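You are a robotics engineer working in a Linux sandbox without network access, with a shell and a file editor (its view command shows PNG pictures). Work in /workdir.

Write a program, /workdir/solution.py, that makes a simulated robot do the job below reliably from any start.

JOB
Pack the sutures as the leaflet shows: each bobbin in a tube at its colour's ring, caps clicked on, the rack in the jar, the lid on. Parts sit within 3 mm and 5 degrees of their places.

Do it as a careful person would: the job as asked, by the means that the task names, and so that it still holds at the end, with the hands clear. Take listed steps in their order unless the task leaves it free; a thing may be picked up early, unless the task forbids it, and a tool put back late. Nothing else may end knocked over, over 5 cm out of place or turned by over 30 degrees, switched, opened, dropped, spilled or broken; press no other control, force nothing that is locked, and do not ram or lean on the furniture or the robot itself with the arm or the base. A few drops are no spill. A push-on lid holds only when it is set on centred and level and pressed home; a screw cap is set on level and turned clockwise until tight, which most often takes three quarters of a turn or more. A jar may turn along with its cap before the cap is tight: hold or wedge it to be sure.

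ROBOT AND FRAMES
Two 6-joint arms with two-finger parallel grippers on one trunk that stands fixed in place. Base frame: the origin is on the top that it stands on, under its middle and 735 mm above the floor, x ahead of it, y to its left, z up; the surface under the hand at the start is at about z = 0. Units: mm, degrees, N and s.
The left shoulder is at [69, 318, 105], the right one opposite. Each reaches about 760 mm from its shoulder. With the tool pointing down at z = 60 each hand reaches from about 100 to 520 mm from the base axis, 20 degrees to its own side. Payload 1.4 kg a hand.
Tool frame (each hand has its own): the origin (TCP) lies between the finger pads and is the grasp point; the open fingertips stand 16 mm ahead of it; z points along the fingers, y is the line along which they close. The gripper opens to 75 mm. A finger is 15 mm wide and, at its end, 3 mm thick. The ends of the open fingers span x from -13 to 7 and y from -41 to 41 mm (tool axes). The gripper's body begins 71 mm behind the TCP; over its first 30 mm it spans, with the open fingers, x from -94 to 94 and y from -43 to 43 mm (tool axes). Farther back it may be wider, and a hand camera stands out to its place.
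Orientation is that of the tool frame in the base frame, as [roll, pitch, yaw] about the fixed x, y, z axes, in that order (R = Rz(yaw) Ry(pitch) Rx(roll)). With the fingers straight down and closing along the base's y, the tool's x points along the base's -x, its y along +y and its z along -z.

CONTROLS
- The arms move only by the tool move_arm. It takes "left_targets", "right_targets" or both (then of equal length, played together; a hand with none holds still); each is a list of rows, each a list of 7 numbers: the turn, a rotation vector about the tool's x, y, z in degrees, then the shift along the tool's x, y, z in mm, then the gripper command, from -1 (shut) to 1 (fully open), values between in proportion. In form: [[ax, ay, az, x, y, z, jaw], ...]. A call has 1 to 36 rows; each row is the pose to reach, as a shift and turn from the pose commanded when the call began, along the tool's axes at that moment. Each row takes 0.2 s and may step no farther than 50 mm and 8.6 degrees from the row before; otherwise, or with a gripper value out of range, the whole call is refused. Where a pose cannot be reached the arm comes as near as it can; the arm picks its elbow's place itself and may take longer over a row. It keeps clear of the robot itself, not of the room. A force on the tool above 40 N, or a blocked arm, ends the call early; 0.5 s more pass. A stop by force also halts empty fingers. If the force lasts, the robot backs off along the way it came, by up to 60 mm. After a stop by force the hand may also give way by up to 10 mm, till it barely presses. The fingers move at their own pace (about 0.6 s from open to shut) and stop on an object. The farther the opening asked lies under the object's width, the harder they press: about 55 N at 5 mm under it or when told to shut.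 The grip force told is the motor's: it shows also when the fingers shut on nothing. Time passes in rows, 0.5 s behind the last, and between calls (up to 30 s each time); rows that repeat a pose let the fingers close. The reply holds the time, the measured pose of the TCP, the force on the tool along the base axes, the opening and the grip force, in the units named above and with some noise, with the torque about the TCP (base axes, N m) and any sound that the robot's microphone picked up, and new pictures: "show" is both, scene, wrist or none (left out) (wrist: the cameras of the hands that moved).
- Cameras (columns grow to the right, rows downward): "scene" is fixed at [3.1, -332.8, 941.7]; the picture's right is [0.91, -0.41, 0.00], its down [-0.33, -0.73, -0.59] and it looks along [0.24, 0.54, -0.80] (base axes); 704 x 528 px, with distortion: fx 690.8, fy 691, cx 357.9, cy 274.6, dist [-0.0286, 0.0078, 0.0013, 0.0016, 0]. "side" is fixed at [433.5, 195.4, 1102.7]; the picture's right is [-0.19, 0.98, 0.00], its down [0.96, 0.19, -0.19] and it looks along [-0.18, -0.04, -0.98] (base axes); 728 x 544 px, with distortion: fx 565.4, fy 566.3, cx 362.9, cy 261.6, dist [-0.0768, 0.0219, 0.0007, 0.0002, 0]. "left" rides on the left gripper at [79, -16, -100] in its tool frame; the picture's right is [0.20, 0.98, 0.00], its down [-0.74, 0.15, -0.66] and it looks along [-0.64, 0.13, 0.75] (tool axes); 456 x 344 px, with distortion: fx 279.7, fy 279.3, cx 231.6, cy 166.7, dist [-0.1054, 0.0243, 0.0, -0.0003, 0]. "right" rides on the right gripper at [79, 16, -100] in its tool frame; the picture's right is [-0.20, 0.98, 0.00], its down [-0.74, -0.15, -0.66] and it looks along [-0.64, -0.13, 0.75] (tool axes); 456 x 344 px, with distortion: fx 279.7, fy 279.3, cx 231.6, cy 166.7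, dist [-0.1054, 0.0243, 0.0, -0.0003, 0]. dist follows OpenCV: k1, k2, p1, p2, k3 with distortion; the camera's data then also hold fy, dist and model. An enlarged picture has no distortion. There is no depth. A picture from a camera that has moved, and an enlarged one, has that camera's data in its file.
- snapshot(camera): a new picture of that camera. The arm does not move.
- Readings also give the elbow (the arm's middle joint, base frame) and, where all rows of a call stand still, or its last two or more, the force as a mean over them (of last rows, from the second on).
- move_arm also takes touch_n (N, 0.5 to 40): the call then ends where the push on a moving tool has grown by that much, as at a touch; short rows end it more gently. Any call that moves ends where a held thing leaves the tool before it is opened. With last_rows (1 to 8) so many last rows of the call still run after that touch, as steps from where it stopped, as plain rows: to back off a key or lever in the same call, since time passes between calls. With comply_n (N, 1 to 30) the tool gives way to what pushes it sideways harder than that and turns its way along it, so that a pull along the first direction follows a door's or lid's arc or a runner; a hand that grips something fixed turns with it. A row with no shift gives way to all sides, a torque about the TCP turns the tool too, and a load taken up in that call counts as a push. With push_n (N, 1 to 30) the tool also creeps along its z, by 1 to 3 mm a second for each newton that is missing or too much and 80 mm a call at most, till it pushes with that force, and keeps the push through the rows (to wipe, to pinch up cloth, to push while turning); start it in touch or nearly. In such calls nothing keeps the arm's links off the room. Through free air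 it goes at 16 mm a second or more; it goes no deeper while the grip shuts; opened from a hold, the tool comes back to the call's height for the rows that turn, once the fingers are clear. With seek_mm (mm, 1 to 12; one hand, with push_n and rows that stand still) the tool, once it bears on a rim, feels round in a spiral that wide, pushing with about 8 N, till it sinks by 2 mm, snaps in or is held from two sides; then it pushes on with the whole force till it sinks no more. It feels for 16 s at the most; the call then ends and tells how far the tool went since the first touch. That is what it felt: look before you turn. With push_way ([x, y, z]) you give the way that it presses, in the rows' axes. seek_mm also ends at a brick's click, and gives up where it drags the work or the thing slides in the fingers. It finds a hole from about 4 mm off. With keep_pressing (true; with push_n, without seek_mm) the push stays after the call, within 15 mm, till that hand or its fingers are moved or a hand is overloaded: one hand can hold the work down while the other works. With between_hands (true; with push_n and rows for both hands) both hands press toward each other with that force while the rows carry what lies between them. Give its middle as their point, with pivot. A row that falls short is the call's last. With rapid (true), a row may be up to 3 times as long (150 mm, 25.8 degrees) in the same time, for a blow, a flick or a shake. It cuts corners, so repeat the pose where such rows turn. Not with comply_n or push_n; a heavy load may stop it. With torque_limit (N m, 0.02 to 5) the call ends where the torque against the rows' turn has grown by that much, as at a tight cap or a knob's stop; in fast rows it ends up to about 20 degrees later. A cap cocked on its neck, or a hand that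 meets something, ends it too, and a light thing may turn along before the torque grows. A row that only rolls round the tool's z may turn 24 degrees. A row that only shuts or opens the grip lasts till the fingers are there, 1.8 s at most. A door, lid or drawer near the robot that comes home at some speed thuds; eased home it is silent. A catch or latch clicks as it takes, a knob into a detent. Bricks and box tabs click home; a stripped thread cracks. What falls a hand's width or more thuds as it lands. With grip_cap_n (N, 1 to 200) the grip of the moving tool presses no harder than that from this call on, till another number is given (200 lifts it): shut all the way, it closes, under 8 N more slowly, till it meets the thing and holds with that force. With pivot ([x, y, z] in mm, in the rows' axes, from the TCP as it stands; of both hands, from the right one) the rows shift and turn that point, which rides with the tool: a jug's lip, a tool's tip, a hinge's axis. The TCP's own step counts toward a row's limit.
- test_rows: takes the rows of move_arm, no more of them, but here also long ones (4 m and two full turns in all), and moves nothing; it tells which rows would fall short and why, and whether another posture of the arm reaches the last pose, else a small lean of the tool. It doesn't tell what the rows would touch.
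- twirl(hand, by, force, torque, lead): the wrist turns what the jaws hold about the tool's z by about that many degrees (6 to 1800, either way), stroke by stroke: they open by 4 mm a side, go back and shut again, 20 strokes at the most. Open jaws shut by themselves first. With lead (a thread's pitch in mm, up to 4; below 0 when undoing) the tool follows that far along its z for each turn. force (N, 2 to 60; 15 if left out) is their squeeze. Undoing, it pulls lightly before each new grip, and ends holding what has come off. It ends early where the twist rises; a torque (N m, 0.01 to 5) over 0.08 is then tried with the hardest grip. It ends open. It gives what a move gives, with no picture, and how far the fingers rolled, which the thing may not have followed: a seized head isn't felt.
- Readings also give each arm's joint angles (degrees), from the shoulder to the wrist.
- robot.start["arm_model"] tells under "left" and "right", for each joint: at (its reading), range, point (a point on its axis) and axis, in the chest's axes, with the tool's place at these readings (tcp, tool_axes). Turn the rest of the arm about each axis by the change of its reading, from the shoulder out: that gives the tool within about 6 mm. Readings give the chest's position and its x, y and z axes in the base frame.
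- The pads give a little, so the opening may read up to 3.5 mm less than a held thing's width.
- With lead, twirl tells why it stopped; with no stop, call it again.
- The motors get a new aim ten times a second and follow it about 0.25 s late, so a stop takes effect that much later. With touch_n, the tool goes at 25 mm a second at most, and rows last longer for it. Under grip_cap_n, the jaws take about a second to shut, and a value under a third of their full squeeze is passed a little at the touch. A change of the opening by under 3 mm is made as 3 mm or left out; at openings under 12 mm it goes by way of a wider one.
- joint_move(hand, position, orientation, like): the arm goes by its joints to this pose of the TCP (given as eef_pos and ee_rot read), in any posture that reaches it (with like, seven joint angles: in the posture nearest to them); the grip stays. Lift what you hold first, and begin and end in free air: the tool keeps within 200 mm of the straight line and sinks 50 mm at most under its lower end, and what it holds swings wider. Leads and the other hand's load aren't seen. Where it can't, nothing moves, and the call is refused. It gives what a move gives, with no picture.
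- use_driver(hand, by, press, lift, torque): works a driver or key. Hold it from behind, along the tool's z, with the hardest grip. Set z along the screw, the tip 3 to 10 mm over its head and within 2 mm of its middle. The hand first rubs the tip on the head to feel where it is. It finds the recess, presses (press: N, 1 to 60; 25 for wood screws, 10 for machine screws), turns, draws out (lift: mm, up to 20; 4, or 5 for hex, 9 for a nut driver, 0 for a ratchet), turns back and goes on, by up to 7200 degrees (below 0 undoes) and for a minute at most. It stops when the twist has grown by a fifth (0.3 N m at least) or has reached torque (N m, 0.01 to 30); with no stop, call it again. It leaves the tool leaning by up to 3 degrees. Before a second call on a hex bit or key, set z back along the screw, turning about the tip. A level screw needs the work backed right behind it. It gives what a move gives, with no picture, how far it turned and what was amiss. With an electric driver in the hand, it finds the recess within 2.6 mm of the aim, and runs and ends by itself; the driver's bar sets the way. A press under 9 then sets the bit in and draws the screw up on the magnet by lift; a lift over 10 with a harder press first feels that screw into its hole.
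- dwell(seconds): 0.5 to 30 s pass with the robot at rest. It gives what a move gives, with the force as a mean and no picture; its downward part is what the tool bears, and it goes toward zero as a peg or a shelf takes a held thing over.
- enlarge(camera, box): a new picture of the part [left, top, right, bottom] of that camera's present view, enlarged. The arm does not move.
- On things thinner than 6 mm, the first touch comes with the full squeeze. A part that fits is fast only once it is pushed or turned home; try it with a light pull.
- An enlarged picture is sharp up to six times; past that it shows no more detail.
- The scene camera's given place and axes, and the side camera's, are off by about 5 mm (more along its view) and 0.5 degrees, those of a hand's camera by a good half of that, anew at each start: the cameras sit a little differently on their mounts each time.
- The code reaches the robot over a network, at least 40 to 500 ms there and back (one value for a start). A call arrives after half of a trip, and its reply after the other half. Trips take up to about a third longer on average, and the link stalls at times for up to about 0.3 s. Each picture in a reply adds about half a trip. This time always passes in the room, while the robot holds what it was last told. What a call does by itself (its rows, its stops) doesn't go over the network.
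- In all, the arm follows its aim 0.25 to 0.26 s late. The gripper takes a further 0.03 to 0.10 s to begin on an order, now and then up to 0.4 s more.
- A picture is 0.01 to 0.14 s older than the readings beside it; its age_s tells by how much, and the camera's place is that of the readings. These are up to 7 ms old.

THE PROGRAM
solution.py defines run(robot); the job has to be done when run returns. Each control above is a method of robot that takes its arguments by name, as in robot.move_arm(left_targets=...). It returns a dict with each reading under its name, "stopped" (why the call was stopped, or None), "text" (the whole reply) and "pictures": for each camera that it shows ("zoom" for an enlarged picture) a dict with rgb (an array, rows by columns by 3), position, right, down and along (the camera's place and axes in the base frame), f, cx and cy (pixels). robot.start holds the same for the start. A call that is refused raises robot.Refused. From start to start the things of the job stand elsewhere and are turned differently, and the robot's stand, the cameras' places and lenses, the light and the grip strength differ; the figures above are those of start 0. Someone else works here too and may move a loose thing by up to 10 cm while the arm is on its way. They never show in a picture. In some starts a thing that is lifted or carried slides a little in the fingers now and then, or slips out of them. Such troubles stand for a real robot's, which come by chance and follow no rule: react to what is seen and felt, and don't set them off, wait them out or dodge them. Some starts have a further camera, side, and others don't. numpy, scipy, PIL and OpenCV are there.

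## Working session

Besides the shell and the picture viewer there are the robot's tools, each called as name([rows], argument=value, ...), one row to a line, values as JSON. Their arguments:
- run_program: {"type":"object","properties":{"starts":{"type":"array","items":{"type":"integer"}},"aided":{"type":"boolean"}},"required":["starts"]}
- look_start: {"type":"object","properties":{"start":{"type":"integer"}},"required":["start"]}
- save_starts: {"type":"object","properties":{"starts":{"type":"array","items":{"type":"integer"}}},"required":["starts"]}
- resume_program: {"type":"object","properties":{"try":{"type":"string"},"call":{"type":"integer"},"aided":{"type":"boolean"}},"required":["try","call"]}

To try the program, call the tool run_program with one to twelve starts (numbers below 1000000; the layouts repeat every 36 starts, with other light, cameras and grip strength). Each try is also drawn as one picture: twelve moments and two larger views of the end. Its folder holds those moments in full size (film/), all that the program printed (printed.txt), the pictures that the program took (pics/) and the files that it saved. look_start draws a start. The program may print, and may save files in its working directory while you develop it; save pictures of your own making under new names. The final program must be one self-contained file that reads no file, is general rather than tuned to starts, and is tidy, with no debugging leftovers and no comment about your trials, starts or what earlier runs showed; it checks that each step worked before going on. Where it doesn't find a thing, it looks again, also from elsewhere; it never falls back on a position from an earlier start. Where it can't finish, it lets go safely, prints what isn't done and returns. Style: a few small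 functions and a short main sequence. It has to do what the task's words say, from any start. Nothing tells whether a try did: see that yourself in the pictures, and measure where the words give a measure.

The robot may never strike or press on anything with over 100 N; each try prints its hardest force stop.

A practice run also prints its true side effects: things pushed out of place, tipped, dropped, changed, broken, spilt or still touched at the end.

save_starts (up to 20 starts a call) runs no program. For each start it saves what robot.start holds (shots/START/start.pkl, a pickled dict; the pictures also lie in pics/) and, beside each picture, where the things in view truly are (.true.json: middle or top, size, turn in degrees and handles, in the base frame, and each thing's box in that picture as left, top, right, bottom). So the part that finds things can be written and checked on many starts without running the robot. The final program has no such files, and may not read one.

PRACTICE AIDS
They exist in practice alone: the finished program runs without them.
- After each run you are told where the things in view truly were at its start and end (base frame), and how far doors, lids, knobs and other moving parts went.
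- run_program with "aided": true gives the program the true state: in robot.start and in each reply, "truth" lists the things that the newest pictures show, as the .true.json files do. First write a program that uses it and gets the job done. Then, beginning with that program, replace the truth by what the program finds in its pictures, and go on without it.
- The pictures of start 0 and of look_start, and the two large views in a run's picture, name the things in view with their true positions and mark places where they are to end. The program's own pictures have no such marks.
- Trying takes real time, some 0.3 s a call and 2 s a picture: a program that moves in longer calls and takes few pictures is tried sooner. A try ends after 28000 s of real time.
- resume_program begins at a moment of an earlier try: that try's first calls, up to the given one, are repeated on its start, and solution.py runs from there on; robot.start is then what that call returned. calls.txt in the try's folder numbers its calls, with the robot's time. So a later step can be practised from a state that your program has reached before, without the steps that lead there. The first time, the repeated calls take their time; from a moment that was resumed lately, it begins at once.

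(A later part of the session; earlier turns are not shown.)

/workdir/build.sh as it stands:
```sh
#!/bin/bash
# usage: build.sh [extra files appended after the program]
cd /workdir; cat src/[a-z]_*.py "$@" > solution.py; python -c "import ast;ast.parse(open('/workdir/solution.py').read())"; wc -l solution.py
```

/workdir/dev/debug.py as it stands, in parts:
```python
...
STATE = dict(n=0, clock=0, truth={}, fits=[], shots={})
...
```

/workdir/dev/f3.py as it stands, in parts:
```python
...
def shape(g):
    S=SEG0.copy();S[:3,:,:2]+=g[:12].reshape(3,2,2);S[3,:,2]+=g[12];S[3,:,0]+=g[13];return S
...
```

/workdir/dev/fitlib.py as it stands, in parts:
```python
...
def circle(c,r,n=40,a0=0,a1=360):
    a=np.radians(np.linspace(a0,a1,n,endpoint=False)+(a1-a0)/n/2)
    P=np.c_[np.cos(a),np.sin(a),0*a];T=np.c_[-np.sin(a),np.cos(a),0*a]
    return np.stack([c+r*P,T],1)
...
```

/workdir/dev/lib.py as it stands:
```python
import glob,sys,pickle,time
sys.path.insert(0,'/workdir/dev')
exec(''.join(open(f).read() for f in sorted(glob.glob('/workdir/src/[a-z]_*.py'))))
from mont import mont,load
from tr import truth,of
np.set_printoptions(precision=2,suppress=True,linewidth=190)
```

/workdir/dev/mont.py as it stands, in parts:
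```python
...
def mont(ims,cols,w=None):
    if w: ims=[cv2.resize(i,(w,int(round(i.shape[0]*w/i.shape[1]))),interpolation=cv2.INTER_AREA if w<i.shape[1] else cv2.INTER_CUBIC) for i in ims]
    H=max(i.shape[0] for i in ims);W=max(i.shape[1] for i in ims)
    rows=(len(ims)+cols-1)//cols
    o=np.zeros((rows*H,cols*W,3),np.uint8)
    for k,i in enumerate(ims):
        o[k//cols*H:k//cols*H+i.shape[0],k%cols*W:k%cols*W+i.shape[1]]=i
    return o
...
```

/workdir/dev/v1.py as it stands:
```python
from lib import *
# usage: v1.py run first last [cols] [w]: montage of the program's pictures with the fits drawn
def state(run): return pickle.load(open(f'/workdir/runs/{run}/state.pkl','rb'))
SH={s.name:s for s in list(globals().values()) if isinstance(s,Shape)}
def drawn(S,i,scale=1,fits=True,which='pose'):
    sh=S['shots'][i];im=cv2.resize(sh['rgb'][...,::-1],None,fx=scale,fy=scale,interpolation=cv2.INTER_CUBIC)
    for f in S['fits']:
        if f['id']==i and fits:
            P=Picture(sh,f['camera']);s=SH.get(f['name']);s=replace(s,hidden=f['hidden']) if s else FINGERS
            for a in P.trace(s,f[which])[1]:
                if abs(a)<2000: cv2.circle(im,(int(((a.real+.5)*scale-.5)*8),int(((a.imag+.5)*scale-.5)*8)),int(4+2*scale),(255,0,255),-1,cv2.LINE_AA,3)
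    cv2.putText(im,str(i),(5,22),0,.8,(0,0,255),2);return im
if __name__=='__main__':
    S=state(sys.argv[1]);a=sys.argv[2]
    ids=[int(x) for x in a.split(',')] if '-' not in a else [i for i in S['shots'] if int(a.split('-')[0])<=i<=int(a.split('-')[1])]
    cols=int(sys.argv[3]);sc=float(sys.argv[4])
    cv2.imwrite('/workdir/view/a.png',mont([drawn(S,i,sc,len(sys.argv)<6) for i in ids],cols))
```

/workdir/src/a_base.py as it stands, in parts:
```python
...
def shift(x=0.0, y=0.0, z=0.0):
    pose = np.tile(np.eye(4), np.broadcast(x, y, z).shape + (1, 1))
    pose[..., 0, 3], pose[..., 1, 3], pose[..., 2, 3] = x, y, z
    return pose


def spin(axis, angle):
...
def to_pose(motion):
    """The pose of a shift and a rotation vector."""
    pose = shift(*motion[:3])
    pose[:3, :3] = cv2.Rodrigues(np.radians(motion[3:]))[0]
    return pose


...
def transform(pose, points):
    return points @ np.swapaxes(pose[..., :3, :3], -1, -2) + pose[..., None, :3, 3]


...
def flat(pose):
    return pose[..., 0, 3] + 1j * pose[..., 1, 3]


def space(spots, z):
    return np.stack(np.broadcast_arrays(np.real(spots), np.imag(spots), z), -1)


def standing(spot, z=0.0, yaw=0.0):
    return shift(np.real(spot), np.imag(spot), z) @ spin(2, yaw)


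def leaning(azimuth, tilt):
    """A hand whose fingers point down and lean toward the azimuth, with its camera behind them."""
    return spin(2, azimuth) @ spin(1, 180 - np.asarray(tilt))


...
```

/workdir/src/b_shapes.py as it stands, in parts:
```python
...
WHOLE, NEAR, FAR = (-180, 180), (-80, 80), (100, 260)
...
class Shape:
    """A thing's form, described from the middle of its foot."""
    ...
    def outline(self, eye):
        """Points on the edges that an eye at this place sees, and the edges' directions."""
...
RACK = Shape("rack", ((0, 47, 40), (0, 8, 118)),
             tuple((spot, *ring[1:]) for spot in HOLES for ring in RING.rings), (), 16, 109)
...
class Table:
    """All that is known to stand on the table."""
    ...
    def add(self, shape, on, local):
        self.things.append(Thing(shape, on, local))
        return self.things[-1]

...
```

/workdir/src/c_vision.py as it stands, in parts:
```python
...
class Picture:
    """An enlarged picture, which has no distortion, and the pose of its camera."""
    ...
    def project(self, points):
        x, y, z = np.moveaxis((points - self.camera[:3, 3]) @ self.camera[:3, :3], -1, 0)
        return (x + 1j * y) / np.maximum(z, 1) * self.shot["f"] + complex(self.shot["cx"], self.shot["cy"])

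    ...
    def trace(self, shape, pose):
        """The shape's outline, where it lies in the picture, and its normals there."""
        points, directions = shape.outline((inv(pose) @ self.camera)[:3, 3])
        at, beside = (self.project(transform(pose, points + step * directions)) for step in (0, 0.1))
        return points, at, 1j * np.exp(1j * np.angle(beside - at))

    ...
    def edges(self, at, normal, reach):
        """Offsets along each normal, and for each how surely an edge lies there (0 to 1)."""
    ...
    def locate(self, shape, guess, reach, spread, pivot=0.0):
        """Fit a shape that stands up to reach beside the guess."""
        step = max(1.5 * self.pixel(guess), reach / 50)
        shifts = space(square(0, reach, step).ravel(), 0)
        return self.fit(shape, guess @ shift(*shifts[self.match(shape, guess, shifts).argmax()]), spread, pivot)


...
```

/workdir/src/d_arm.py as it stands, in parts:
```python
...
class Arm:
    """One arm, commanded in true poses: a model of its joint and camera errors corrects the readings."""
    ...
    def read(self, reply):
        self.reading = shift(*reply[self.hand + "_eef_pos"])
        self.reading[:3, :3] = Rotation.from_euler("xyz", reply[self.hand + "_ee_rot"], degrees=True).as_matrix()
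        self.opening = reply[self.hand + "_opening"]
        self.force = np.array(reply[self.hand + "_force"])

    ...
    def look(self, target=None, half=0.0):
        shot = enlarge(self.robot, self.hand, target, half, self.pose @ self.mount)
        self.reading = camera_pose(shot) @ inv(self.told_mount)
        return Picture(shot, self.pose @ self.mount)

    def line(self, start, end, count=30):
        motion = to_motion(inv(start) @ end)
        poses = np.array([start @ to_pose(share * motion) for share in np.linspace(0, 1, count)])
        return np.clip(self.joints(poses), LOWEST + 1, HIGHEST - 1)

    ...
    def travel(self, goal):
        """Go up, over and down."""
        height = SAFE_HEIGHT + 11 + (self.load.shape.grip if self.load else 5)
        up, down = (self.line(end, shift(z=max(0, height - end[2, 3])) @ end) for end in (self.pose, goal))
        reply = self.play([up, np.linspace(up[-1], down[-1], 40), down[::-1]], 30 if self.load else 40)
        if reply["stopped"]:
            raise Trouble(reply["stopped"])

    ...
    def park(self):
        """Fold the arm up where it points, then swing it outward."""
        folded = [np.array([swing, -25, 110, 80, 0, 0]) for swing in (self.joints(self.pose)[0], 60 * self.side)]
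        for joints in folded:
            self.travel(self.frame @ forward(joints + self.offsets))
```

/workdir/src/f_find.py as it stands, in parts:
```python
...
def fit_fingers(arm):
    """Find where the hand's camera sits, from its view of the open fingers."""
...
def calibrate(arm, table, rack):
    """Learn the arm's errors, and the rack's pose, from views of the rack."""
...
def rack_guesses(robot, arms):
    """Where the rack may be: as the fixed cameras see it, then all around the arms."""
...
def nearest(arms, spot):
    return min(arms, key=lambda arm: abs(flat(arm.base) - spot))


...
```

View /workdir/view/a.png

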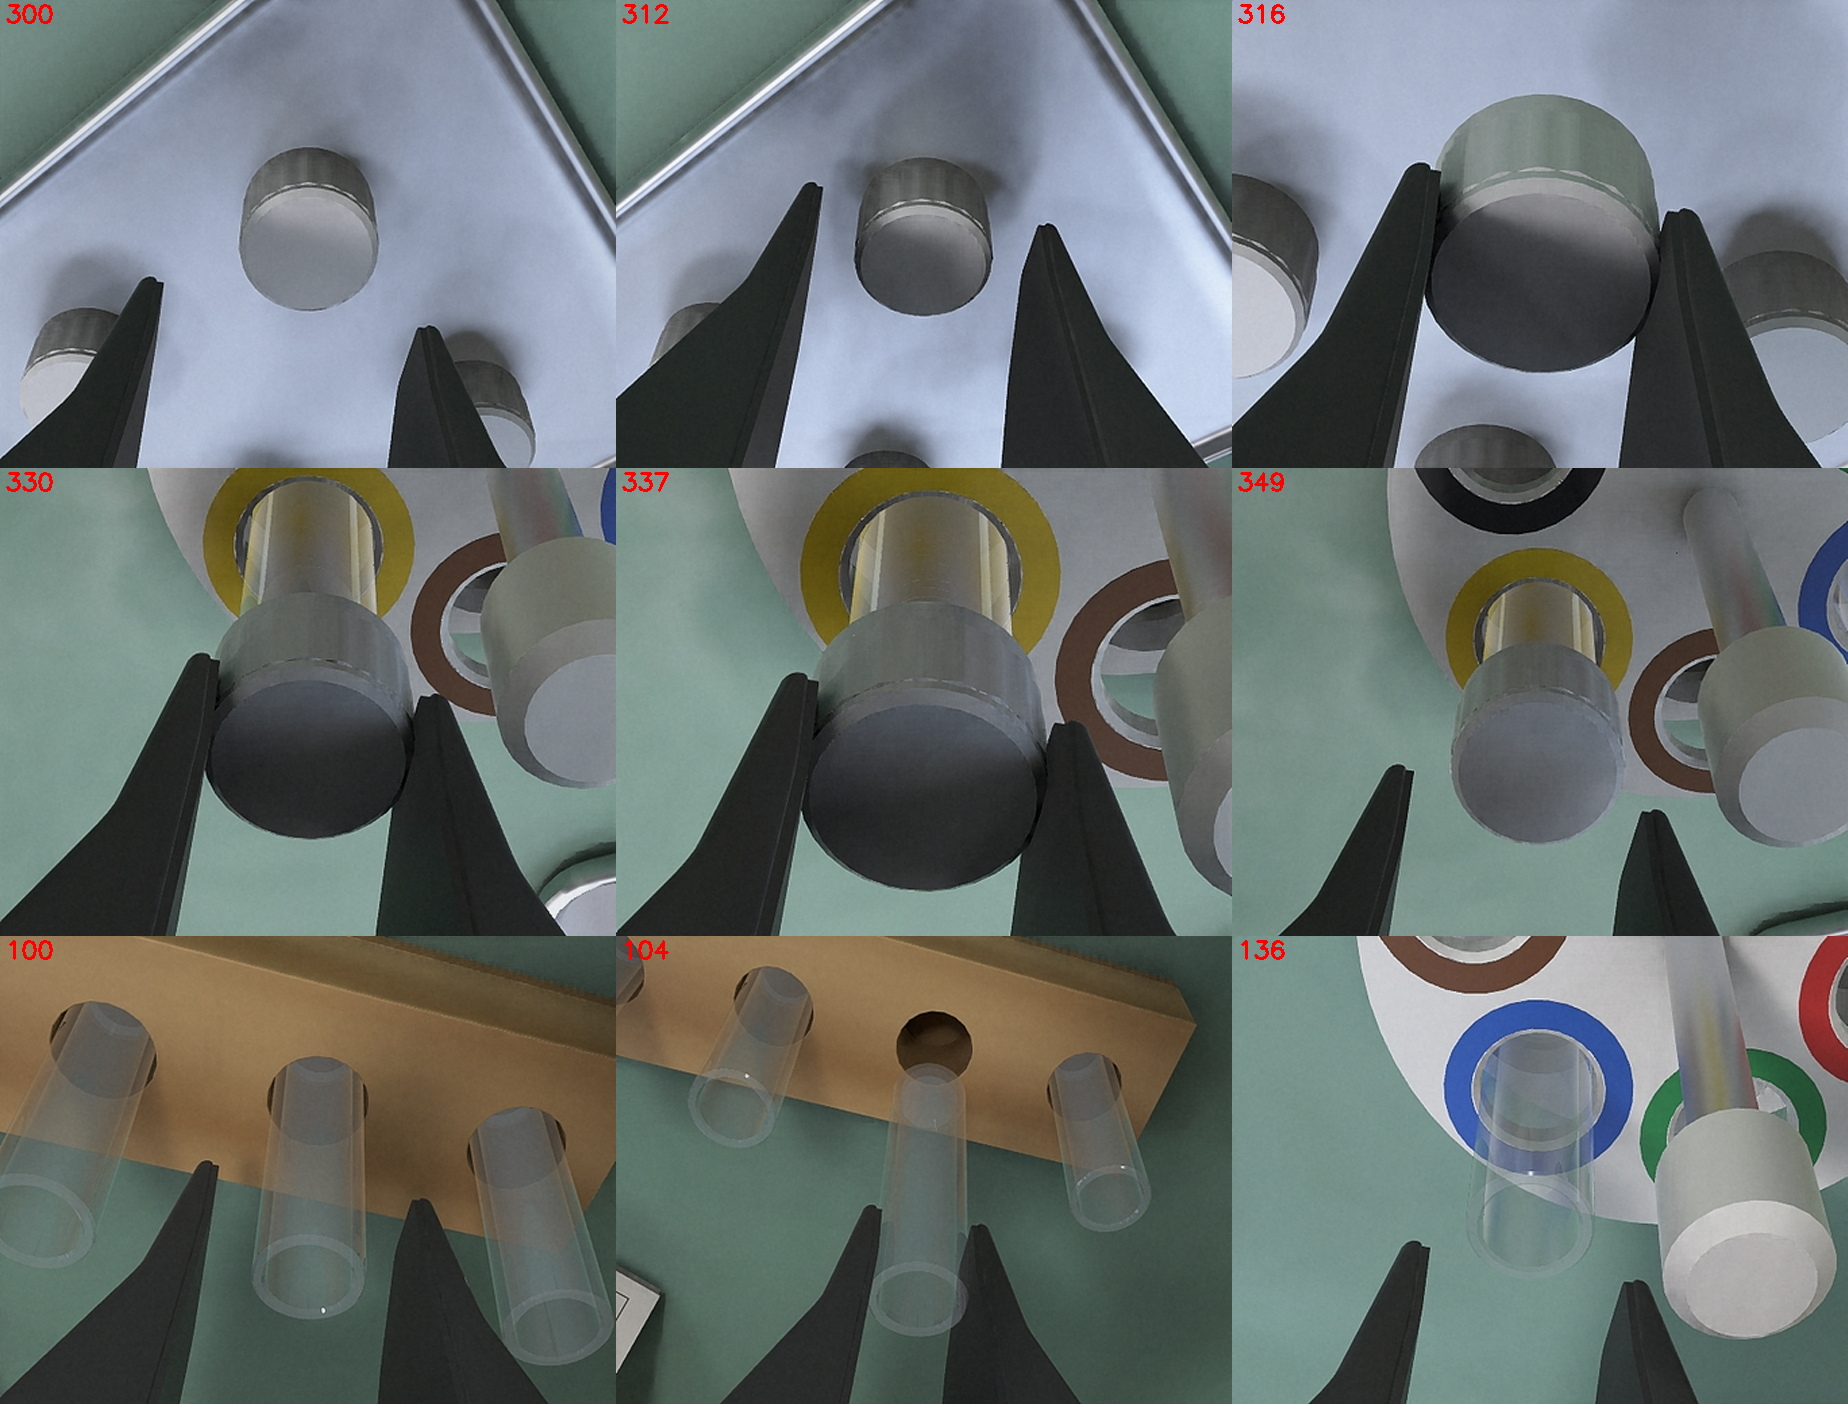

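```bash
cd /workdir/dev && cat > h1.py <<'EOF'
from v1 import *
# joint fit of dimensions over many pictures
def joint(items, build, p0, sd, rounds=(2,1.5,1,1,.8,.8)):
    p=np.array(p0,float);M=[np.zeros(6) for _ in items]
    for w in rounds:
        rowsA=[];rowsb=[];n=len(p);N=n+6*len(items)
        for k,(P,start,spread,hidden) in enumerate(items):
            def tr(p,m,eye=None):
                pose=start@to_pose(m);s=build(p,hidden)
                pts,d=s.outline((inv(start)@P.camera)[:3,3]);return P.project(transform(pose,pts)),P.project(transform(pose,pts+.1*d))
            at,b=tr(p,M[k]);nor=1j*np.exp(1j*np.angle(b-at))
            off,sure=P.edges(at,nor,round(3*w));sh=sure*np.exp(-.5*(off/w)**2);tot=sh.sum(1)+1e-9;r=sh@off/tot;wt=np.sqrt(tot/(tot+.3))/(2*w)
            A=np.zeros((len(at),N))
            for j in range(n):
                q=p.copy();q[j]+=1e-3;a2=tr(q,M[k])[0]
                if len(a2)==len(at):A[:,j]=((a2-at)/nor).real/1e-3
                else:
                    q[j]-=2e-3;A[:,j]=-((tr(q,M[k])[0]-at)/nor).real/1e-3
            for j in range(6):
                A[:,n+6*k+j]=((tr(p,M[k]+1e-3*np.eye(6)[j])[0]-at)/nor).real/1e-3
            rowsA.append(A*wt[:,None]);rowsb.append(r*wt)
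        pr=np.r_[sd,np.concatenate([it[2] for it in items])];cur=np.r_[p-p0,np.concatenate(M)]
        A=np.vstack(rowsA+[np.diag(1/pr)]);b=np.r_[np.concatenate(rowsb),-cur/pr]
        x=np.linalg.lstsq(A,b,rcond=None)[0];p+=x[:n]
        for k in range(len(items)):M[k]+=x[n+6*k:n+6*k+6]
    print('dims',p,'+-',np.sqrt(np.diag(inv(A.T@A)))[:n]);print(np.array(M)[:,:5].T)
    return p,[it[1]@to_pose(m) for it,m in zip(items,M)]
def show(items,poses,build,p,name='a',cols=3,sc=2,n=6):
    ims=[]
    for (P,_,_,hid),pose in list(zip(items,poses))[:n]:
        im=cv2.resize(P.shot['rgb'][...,::-1],None,fx=sc,fy=sc,interpolation=cv2.INTER_CUBIC);at=P.trace(build(p,hid),pose)[1]
        for a in at: cv2.circle(im,(int(((a.real+.5)*sc-.5)*8),int(((a.imag+.5)*sc-.5)*8)),7,(255,0,255),-1,cv2.LINE_AA,3)
        c=at.mean()*sc;x=int(np.clip(c.real-220,0,im.shape[1]-440));ims.append(im[:,x:x+440])
    cv2.imwrite(f'/workdir/view/{name}.png',mont(ims,cols))
def collect(runs,name,pred):
    out=[]
    for r in runs:
        S=state(r)
        for f in S['fits']:
            if f['name']==name and pred(f): out.append((Picture(S['shots'][f['id']],f['camera']),f))
    return out
R=['011_start0','011_start2']
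if __name__=='__main__':
  if sys.argv[1]=='cap':
    its=collect(R,'cap',lambda f:f['pose'][2,3]<8 and f['share']>.8)
    items=[(P,standing(flat(f['pose']),4)@shift(*(P.camera[:2,3]-f['pose'][:2,3])*-(f['pose'][2,3]-4)/(P.camera[2,3]-10)),np.array([2,2,.5,.2,.2,.01]),0) for P,f in its]
    build=lambda p,h:Shape('cap',(),((0,p[0],16,WHOLE),(0,p[1],p[2],WHOLE),(0,p[3],p[4],NEAR)),((p[3],1,12),))
    p,poses=joint(items,build,[10,11,15,11,0],[.3,.3,.5,.3,.5],(3,2,2,1.5,1,1,1));show(items,poses,build,p,cols=4,n=4)
  if sys.argv[1]=='bob':
    its=collect(R,'bobbin',lambda f:f['pose'][2,3]<8 and f['hidden']<25)
    items=[(P,standing(flat(f['pose']@shift(z=55)),5),np.array([2,2,.5,.2,.2,.01]),0) for P,f in its]
    build=lambda p,h:Shape('b',(),((0,p[0],60,WHOLE),(0,p[1],p[2],WHOLE),(0,p[4],21,(-130,130))),((p[3],30,48),(p[1],51,57)))
    p,poses=joint(items,build,[4.5,6,58,6,6.8],[.3,.3,.5,.3,.3],(4,3,3,2,2,1.5,1,1,1));show(items,poses,build,p,cols=4,n=4)
  if sys.argv[1]=='tube':
    its=collect(R,'tube',lambda f:f['pose'][2,3]<8 and 10<f['hidden']<25)
    items=[(P,standing(flat(f['pose']@shift(z=65)),5),np.array([2,2,.5,.2,.2,.01]),0) for P,f in its]
    build=lambda p,h:Shape('b',(),((0,p[0],72,WHOLE),(0,p[1],72,WHOLE),(0,p[3],23,WHOLE)),((p[2],35,68),))
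    p,poses=joint(items,build,[7,8.5,8.5,9.5],[.3,.3,.3,.3],(4,3,3,2,2,1.5,1,1,1));show(items,poses,build,p,cols=4,n=4)
EOF
python h1.py cap && cp ../view/a.png ../view/b1.png; python h1.py bob && cp ../view/a.png ../view/b2.png; python h1.py tube; python -c "
import cv2,numpy as np
cv2.imwrite('/workdir/view/a.png',cv2.resize(np.vstack([cv2.imread('/workdir/view/%s.png'%n) for n in ('b1','b2','a')]),None,fx=.85,fy=.85,interpolation=cv2.INTER_AREA))"
```

```text
dims [10.31 11.28 14.85 11.18  0.  ] +- [0.03 0.03 0.07 0.06 0.5 ]
[[ 0.19  0.22  0.15  0.11  0.05  0.03 -0.01 -0.03  0.   -0.17]
 [-0.09 -0.05 -0.04 -0.04  0.05  0.06 -0.06  0.1   0.01  0.46]
 [-0.15 -0.14 -0.15 -0.01  0.04  0.13  0.08  0.17  0.18  0.37]
 [-0.   -0.01  0.   -0.01 -0.01 -0.04 -0.02 -0.01 -0.04 -0.01]
 [ 0.01  0.01  0.03  0.01  0.01  0.    0.01 -0.01 -0.03 -0.04]]
dims [ 4.63  6.08 58.39  5.69  6.23] +- [0.04 0.04 0.06 0.03 0.05]
[[-0.45 -0.09  0.18 -0.47 -0.53 -0.26 -1.22 -1.23 -0.47 -1.12 -1.25 -0.3 ]
 [-1.31  0.07  0.7  -0.95 -0.98 -0.39 -1.69 -1.78 -0.35 -1.57 -1.8  -0.38]
 [ 0.2   0.15  0.2  -0.23  0.1   0.19 -0.5  -0.33 -0.72 -0.52 -0.16 -0.91]
 [ 0.03  0.08  0.    0.09  0.04  0.02  0.07 -0.    0.1   0.06  0.    0.07]
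 [ 0.08  0.05 -0.1   0.05  0.04  0.03  0.02 -0.01  0.02 -0.    0.02 -0.07]]
dims [6.71 8.65 8.39 9.6 ] +- [0.03 0.03 0.02 0.03]
[[ 0.88  1.3   1.27 -0.22  0.08 -0.11 -0.22 -0.06 -0.26 -2.11 -2.76 -2.99  0.28  0.37 -0.29 -2.1  -2.76 -2.64]
 [ 0.88  1.18  1.53  0.35  0.36  0.15  0.01  0.39 -0.06 -0.1  -0.12 -0.06  0.34  0.39 -0.48 -0.07 -0.22  0.1 ]
 [ 0.04  0.11  0.03  0.7   1.19  0.96  0.34  0.8   0.91 -0.65 -0.08  0.14 -0.25 -0.28  0.57 -0.45  0.13  0.21]
 [ 0.23  0.16  0.23  0.15  0.05  0.07  0.16  0.13 -0.01  0.09  0.07  0.11  0.2   0.18 -0.3   0.02 -0.04  0.21]
 [-0.09 -0.04  0.02  0.13  0.18  0.18  0.04  0.06  0.05 -0.04  0.01  0.05 -0.11 -0.05  0.24  0.    0.02  0.06]]
```

View /workdir/view/a.png

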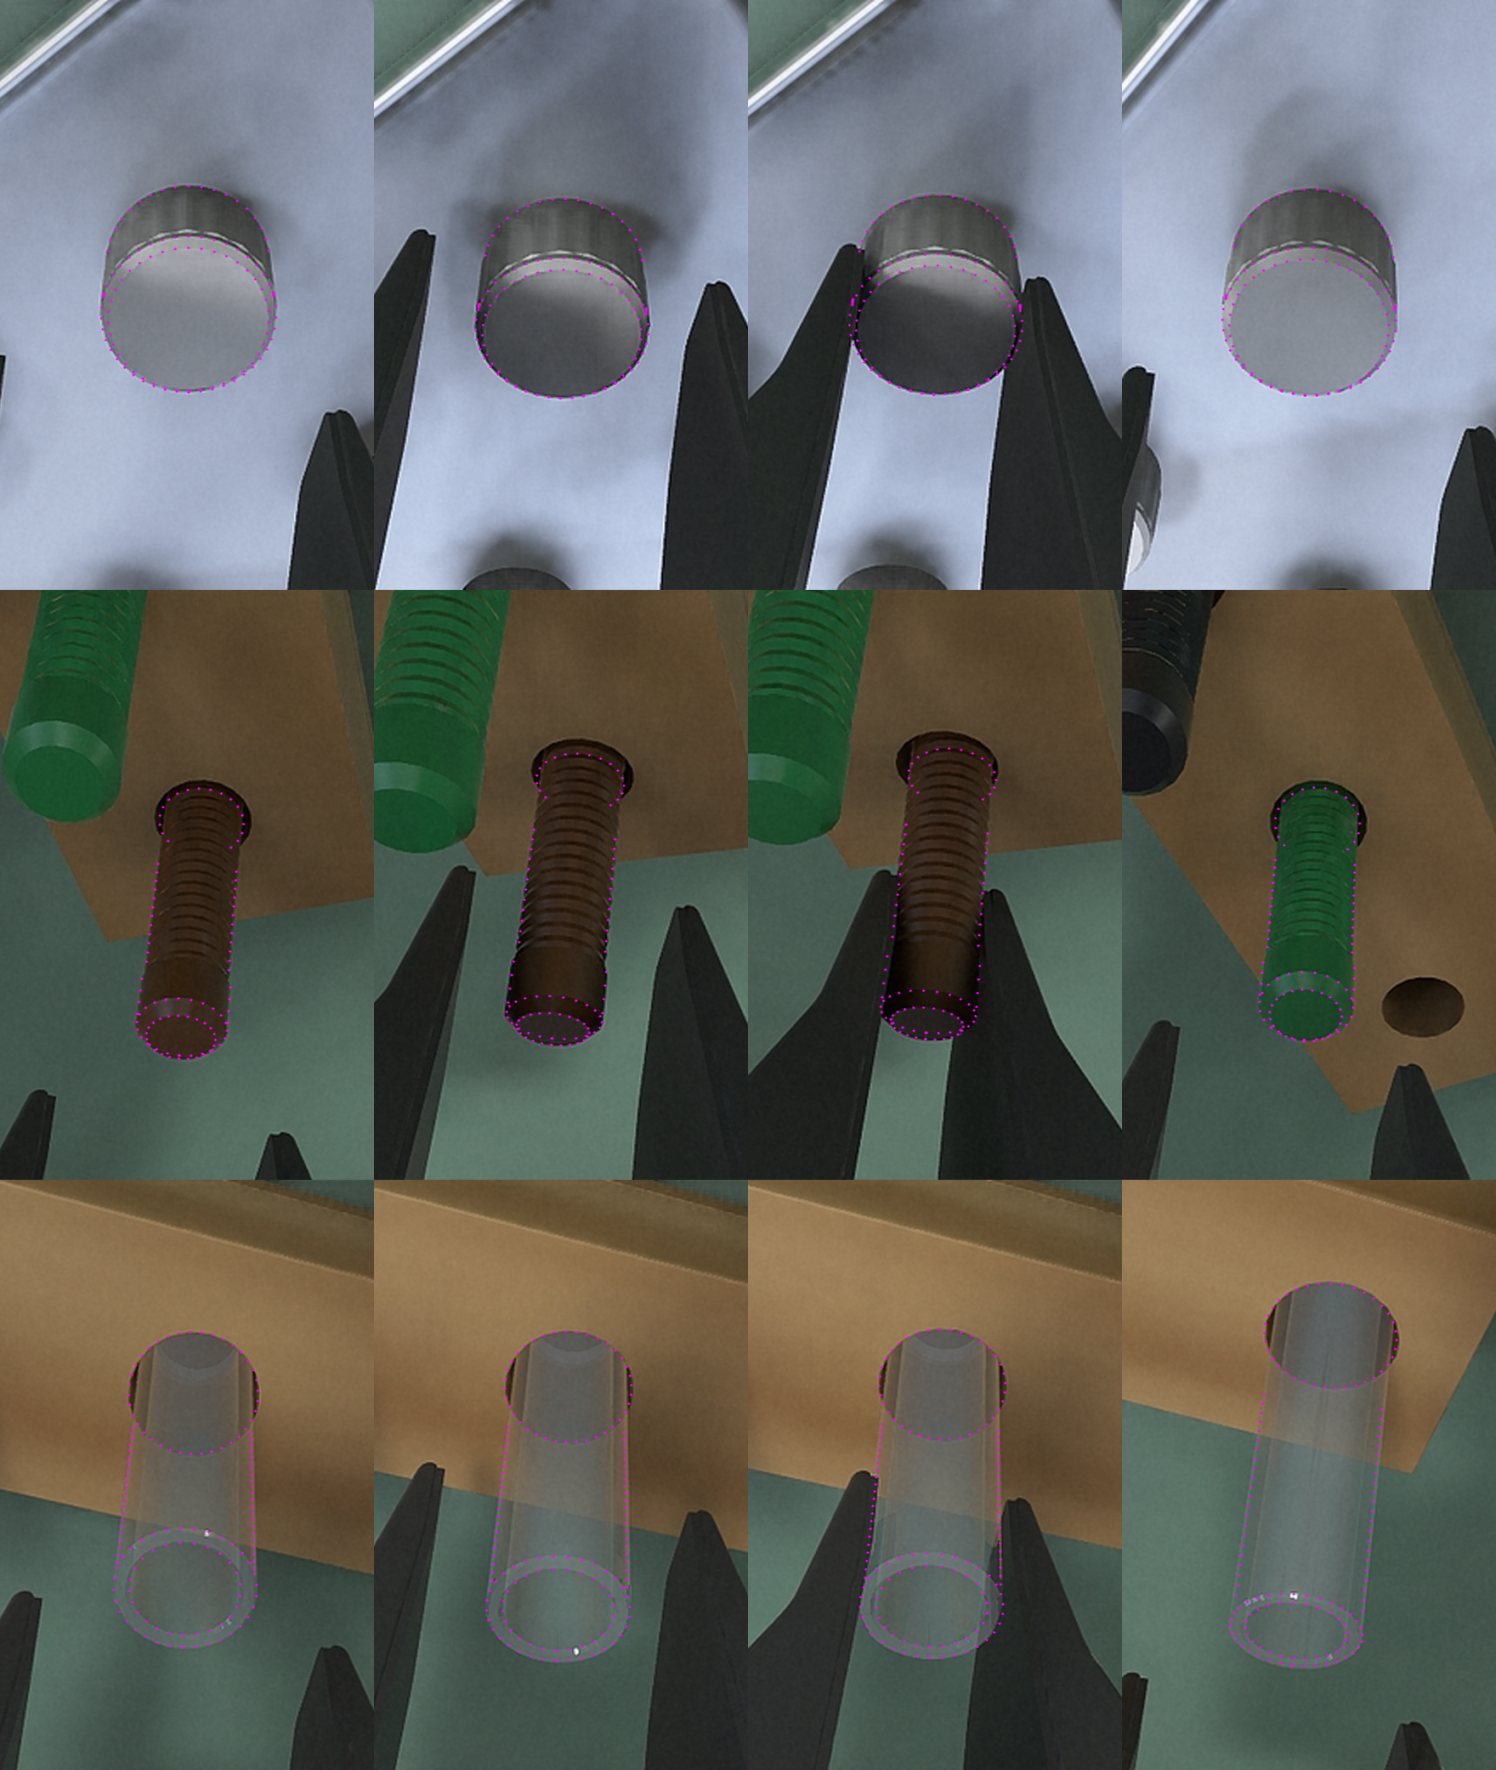

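```bash
cd /workdir
cat > dev/x4.py <<'EOF'

def run(robot):
    arms = [Arm(robot, hand) for hand in ("left", "right")]
    table = Table()
    for arm in arms:
        fit_fingers(arm); arm.park()
    rack = table.add(RACK, table, np.eye(4))
    spot = next(rack_guesses(robot, arms))
    arm, rack.pose = nearest(arms, spot), standing(spot)
    calibrate(arm, table, rack)
    out = flat(rack.pose) - flat(arm.base); az = np.angle(out, deg=True)
    goal = standing(flat(rack.pose) - 20 * out / abs(out), 135) @ leaning(az, 20)
    arm.jaw = 20
    arm.travel(goal)
    R = arm.reading[:3, :3].T @ spin(2, az)[:3, :3]
    rec = STATE['rec'] = []; cmd = np.zeros(3); r0 = arm.reading
    def step(d, rows=1, rest=1, pic=False, tag=''):
        nonlocal cmd
        d = np.array(d, float); cmd = cmd + d
        t = [[0, 0, 0, *(R @ d * min(1, (k + 1) / rows)), 2 * 20 / 75 - 1] for k in range(rows + rest)]
        arm.read(robot.move_arm(**{arm.hand + "_targets": [[float(v) for v in r] for r in t]}))
        got = (arm.reading - r0)[:3, 3] @ spin(2, az)[:3, :3]; seen = np.full(3, np.nan)
        if pic:
            p = arm.look(space(flat(rack.pose), 40), 60)
            pose, _ = p.locate(RACK, rack.pose, 5, (3, 3, 2, .4, .4, 1), 40)
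            seen = ((inv(pose) @ arm.pose)[:3, 3] @ rack.pose[:3, :3].T + rack.pose[:3, 3] - arm.pose[:3, 3]) @ spin(2, az)[:3, :3]
        rec.append((tag, cmd, got, seen, arm.force))
    for _ in range(5): step([0, 0, 0], tag='zero', pic=True)
    for ax in range(3):
        for s in (1, -1):
            for _ in range(10): step(.3 * s * np.eye(3)[ax], tag='small%d' % ax, pic=ax < 2)
    for rest in (0, 1, 5):
        for _ in range(4):
            step([0, 0, 10], 2, rest, tag='up%d' % rest); step([0, 0, -10], 3, rest, tag='down%d' % rest, pic=True)
    for _ in range(4): step([0, 0, 0], 1, 10, tag='long', pic=True)
EOF
./build.sh dev/x4.py dev/debug.py
```

```text
818 solution.py
```

run_program(starts=[0,2], aided=true)

```text
start 0: the program ran to its end; ended at 210 s after 181 calls; force stops 0; side effects: none; picture: runs/012_start0/film.png
truly, at the start (base frame, mm): tube rack middle [222.0, 218.0, 59.0], turned -71.0 degrees; suture tube middle [365.0, 502.0, 41.0], turned 28.0 degrees; suture bobbin middle [253.0, 429.0, 35.0], turned 8.0 degrees; suture tube middle [383.0, 466.0, 41.0], turned 28.0 degrees; suture bobbin middle [236.0, 548.0, 35.0], turned 8.0 degrees; suture tube middle [402.0, 431.0, 41.0], turned 28.0 degrees; suture bobbin middle [265.0, 350.0, 35.0], turned 8.0 degrees; suture tube middle [420.0, 396.0, 41.0], turned 28.0 degrees; suture bobbin middle [242.0, 509.0, 35.0], turned 8.0 degrees; suture tube middle [439.0, 360.0, 41.0], turned 28.0 degrees; suture bobbin middle [259.0, 390.0, 35.0], turned 8.0 degrees; suture tube middle [457.0, 325.0, 41.0], turned 28.0 degrees; suture bobbin middle [247.0, 469.0, 35.0], turned 8.0 degrees; soaking jar middle [424.0, -144.0, 67.0], turned -14.0 degrees; steel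 lid middle [430.0, 81.0, 19.0], turned -9.0 degrees; tube cap middle [238.0, 70.0, 12.0], turned -2.0 degrees
truly, at the end (base frame, mm): tube rack middle [222.0, 218.0, 59.0], turned -71.0 degrees; suture tube middle [365.0, 502.0, 41.0], turned 28.0 degrees; suture bobbin middle [253.0, 429.0, 35.0], turned 8.0 degrees; suture tube middle [383.0, 466.0, 41.0], turned 28.0 degrees; suture bobbin middle [236.0, 548.0, 35.0], turned 8.0 degrees; suture tube middle [402.0, 431.0, 41.0], turned 28.0 degrees; suture bobbin middle [265.0, 350.0, 35.0], turned 8.0 degrees; suture tube middle [420.0, 396.0, 41.0], turned 28.0 degrees; suture bobbin middle [242.0, 509.0, 35.0], turned 8.0 degrees; suture tube middle [439.0, 360.0, 41.0], turned 28.0 degrees; suture bobbin middle [259.0, 390.0, 35.0], turned 8.0 degrees; suture tube middle [457.0, 325.0, 41.0], turned 28.0 degrees; suture bobbin middle [247.0, 469.0, 35.0], turned 8.0 degrees; soaking jar middle [424.0, -144.0, 67.0], turned -14.0 degrees; steel lid middle [430.0, 81.0, 19.0], turned -9.0 degrees; tube cap middle [238.0, 70.0, 12.0], turned -2.0 degrees

start 2: the program ran to its end; ended at 246 s after 180 calls; force stops 0; side effects: none; picture: runs/012_start2/film.png
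truly, at the start (base frame, mm): tube rack middle [280.0, 105.0, 59.0], turned -29.0 degrees; suture tube middle [357.0, 437.0, 41.0], turned 3.0 degrees; suture bobbin middle [231.0, 313.0, 35.0], turned -17.0 degrees; suture tube middle [360.0, 397.0, 41.0], turned 3.0 degrees; suture bobbin middle [267.0, 428.0, 35.0], turned -17.0 degrees; suture tube middle [362.0, 357.0, 41.0], turned 3.0 degrees; suture bobbin middle [207.0, 237.0, 35.0], turned -17.0 degrees; suture tube middle [364.0, 317.0, 41.0], turned 3.0 degrees; suture bobbin middle [255.0, 389.0, 35.0], turned -17.0 degrees; suture tube middle [367.0, 277.0, 41.0], turned 3.0 degrees; suture bobbin middle [219.0, 275.0, 35.0], turned -17.0 degrees; suture tube middle [369.0, 237.0, 41.0], turned 3.0 degrees; suture bobbin middle [243.0, 351.0, 35.0], turned -17.0 degrees; soaking jar middle [461.0, -184.0, 67.0], turned -137.0 degrees; steel lid middle [438.0, -28.0, 19.0], turned -1.0 degrees; tube cap middle [260.0, -33.0, 12.0], turned 5.0 degrees
truly, at the end (base frame, mm): tube rack middle [280.0, 105.0, 59.0], turned -29.0 degrees; suture tube middle [357.0, 437.0, 41.0], turned 3.0 degrees; suture bobbin middle [231.0, 313.0, 35.0], turned -17.0 degrees; suture tube middle [360.0, 397.0, 41.0], turned 3.0 degrees; suture bobbin middle [267.0, 428.0, 35.0], turned -17.0 degrees; suture tube middle [362.0, 357.0, 41.0], turned 3.0 degrees; suture bobbin middle [207.0, 237.0, 35.0], turned -17.0 degrees; suture tube middle [364.0, 317.0, 41.0], turned 3.0 degrees; suture bobbin middle [255.0, 389.0, 35.0], turned -17.0 degrees; suture tube middle [367.0, 277.0, 41.0], turned 3.0 degrees; suture bobbin middle [219.0, 275.0, 35.0], turned -17.0 degrees; suture tube middle [369.0, 237.0, 41.0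], turned 3.0 degrees; suture bobbin middle [243.0, 351.0, 35.0], turned -17.0 degrees; soaking jar middle [461.0, -184.0, 67.0], turned -137.0 degrees; steel lid middle [438.0, -28.0, 19.0], turned -1.0 degrees; tube cap middle [260.0, -33.0, 12.0], turned 5.0 degrees
```

```bash
cd /workdir/dev && cat > h2.py <<'EOF'
from v1 import *
import matplotlib; matplotlib.use('Agg'); import matplotlib.pyplot as plt
fig,ax=plt.subplots(6,1,figsize=(15,14))
for k,r in enumerate(sys.argv[1:]):
    rec=state(r)['rec'];cmd,got,seen,F=(np.array([x[i] for x in rec]) for i in (1,2,3,4))
    for j in range(3):
        a=ax[3*k+j];a.plot(np.where(abs(cmd[:,j])<5,cmd[:,j],np.nan),'k-');a.plot(np.where(abs(cmd[:,j])<5,got[:,j],got[:,j]-10),'b.-');a.plot(got[:,j]+seen[:,j]-np.nanmean(seen[:,j]),'r.');a.grid();a.set_ylim(-3,5);a.set_title(r+' xyz'[j+1])
    print((got-cmd).std(0),np.nanstd(seen,0))
plt.tight_layout();plt.savefig('/workdir/view/a.png',dpi=80)
EOF
python h2.py 012_start0 012_start2
```

```text
Traceback (most recent call last):
  File "/workdir/dev/h2.py", line 2, in <module>
    import matplotlib; matplotlib.use('Agg'); import matplotlib.pyplot as plt
    ^^^^^^^^^^^^^^^^^
ModuleNotFoundError: No module named 'matplotlib'
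```

View /workdir/view/a.png

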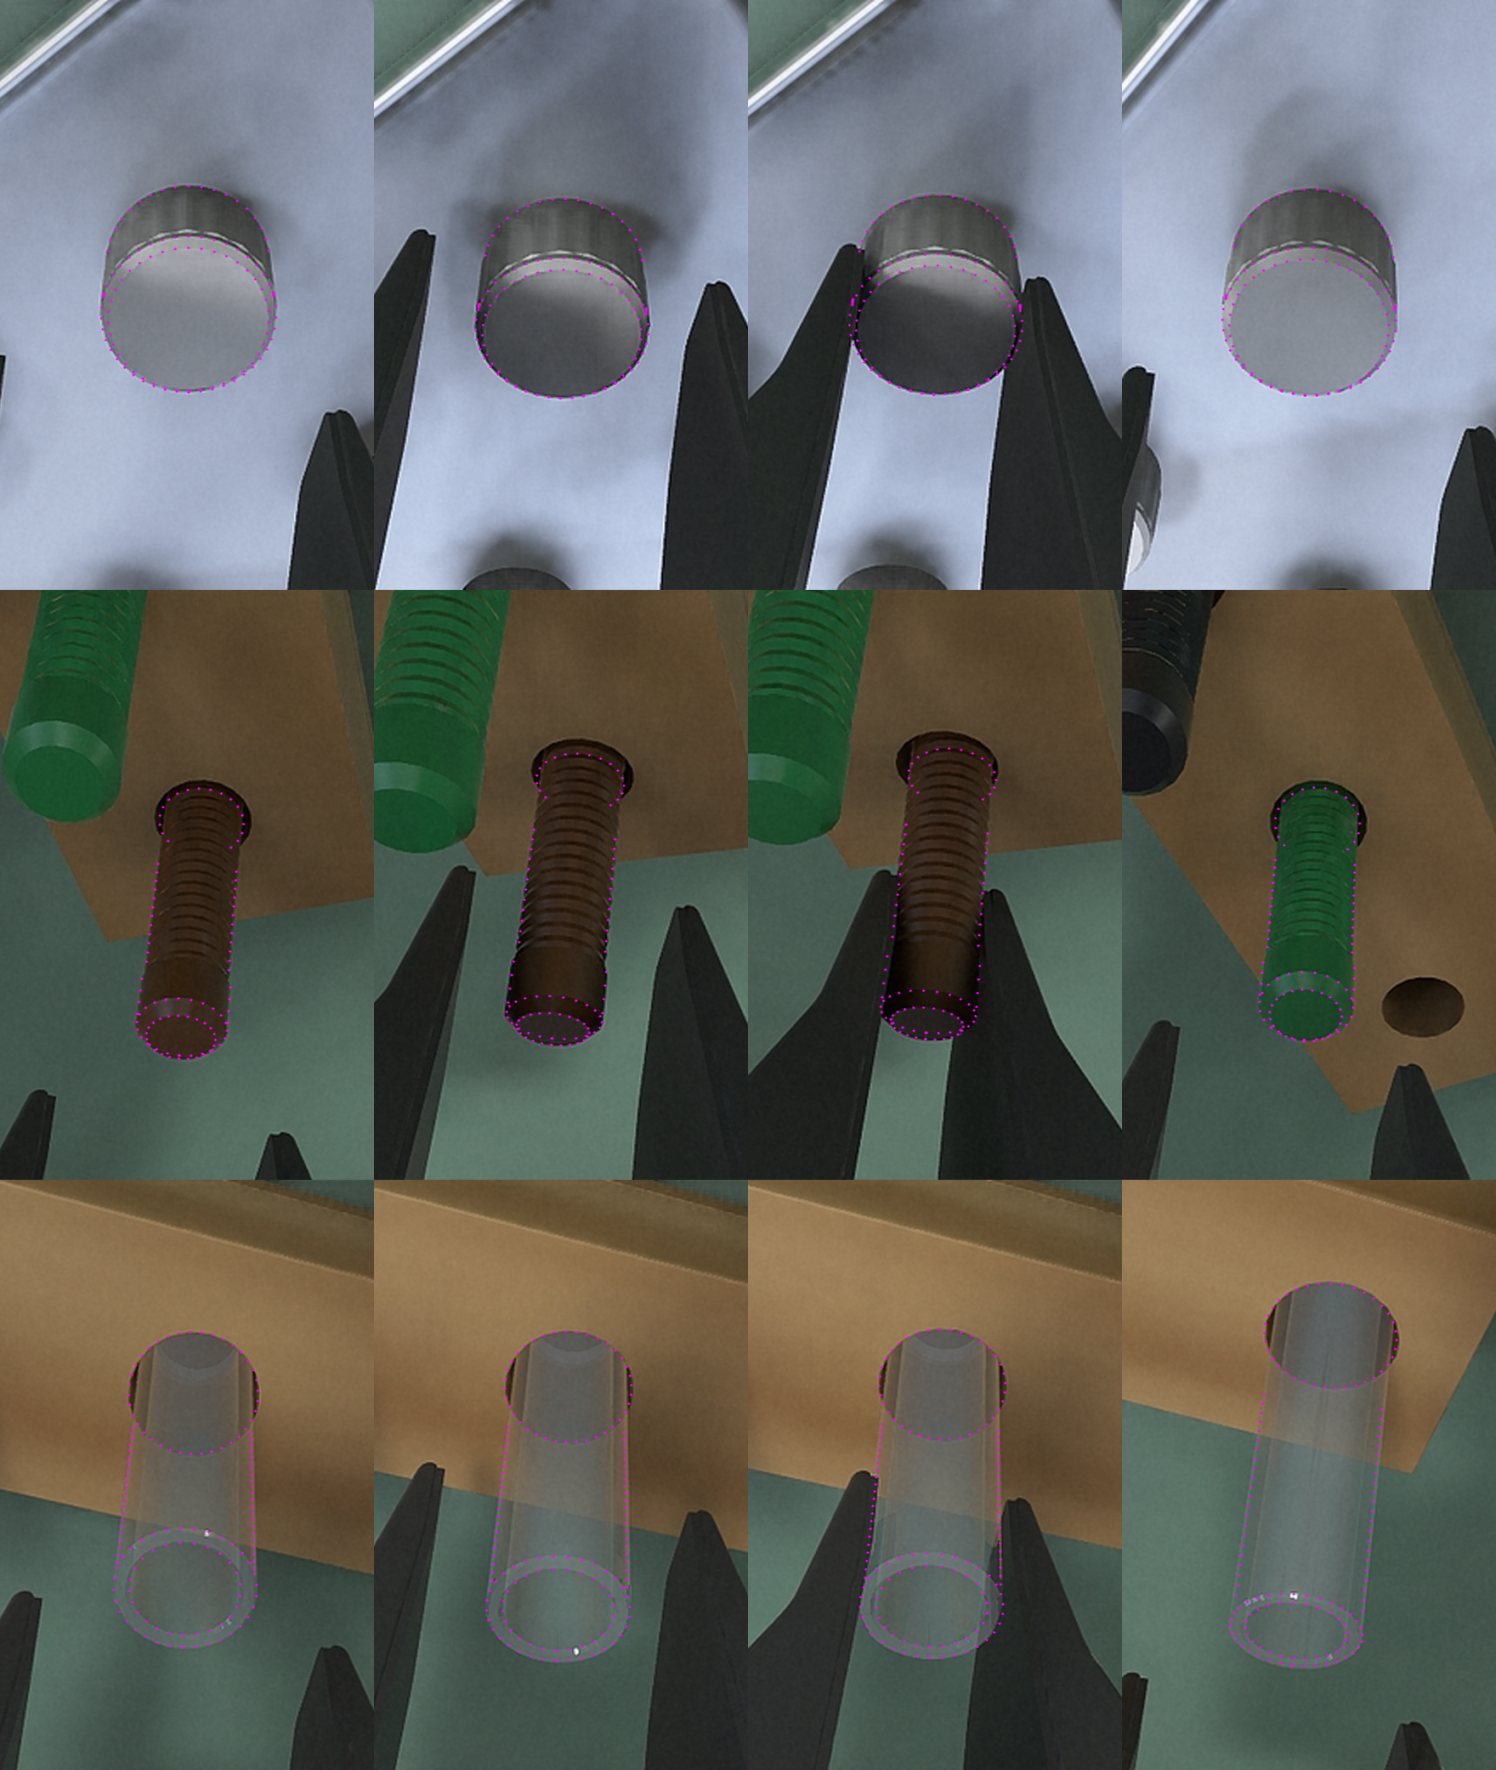

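```bash
cd /workdir/dev && cat > h2.py <<'EOF'
from v1 import *
ims=[]
for k,r in enumerate(sys.argv[1:]):
    rec=state(r)['rec'];cmd,got,seen,F=(np.array([x[i] for x in rec]) for i in (1,2,3,4))
    for j in range(3):
        im=np.full((160,1150,3),255,np.uint8);up=10*(abs(cmd[:,j])>5)
        for g in range(-2,5):cv2.line(im,(0,110-25*g),(1150,110-25*g),(220,)*3)
        for v,c,l in((cmd[:,j]-up,(0,0,0),1),(got[:,j]-up,(255,0,0),1),(got[:,j]+seen[:,j]-np.nanmean(seen[:,j]),(0,0,255),0)):
            p=[(10+12*i,int(110-25*y)) for i,y in enumerate(v) if np.isfinite(y)]
            if l:cv2.polylines(im,[np.array(p)],False,c,1,cv2.LINE_AA)
            else:[cv2.circle(im,q,2,c,-1) for q in p]
        cv2.putText(im,r+' '+'xyz'[j],(5,14),0,.5,(0,0,0));ims.append(im)
    print((got-cmd).std(0),np.nanstd(seen,0))
cv2.imwrite('/workdir/view/a.png',np.vstack(ims))
EOF
python h2.py 012_start0 012_start2
```

```text
[0.66 0.59 0.56] [0.13 0.3  0.13]
[0.51 0.59 0.44] [0.14 0.47 0.12]
```

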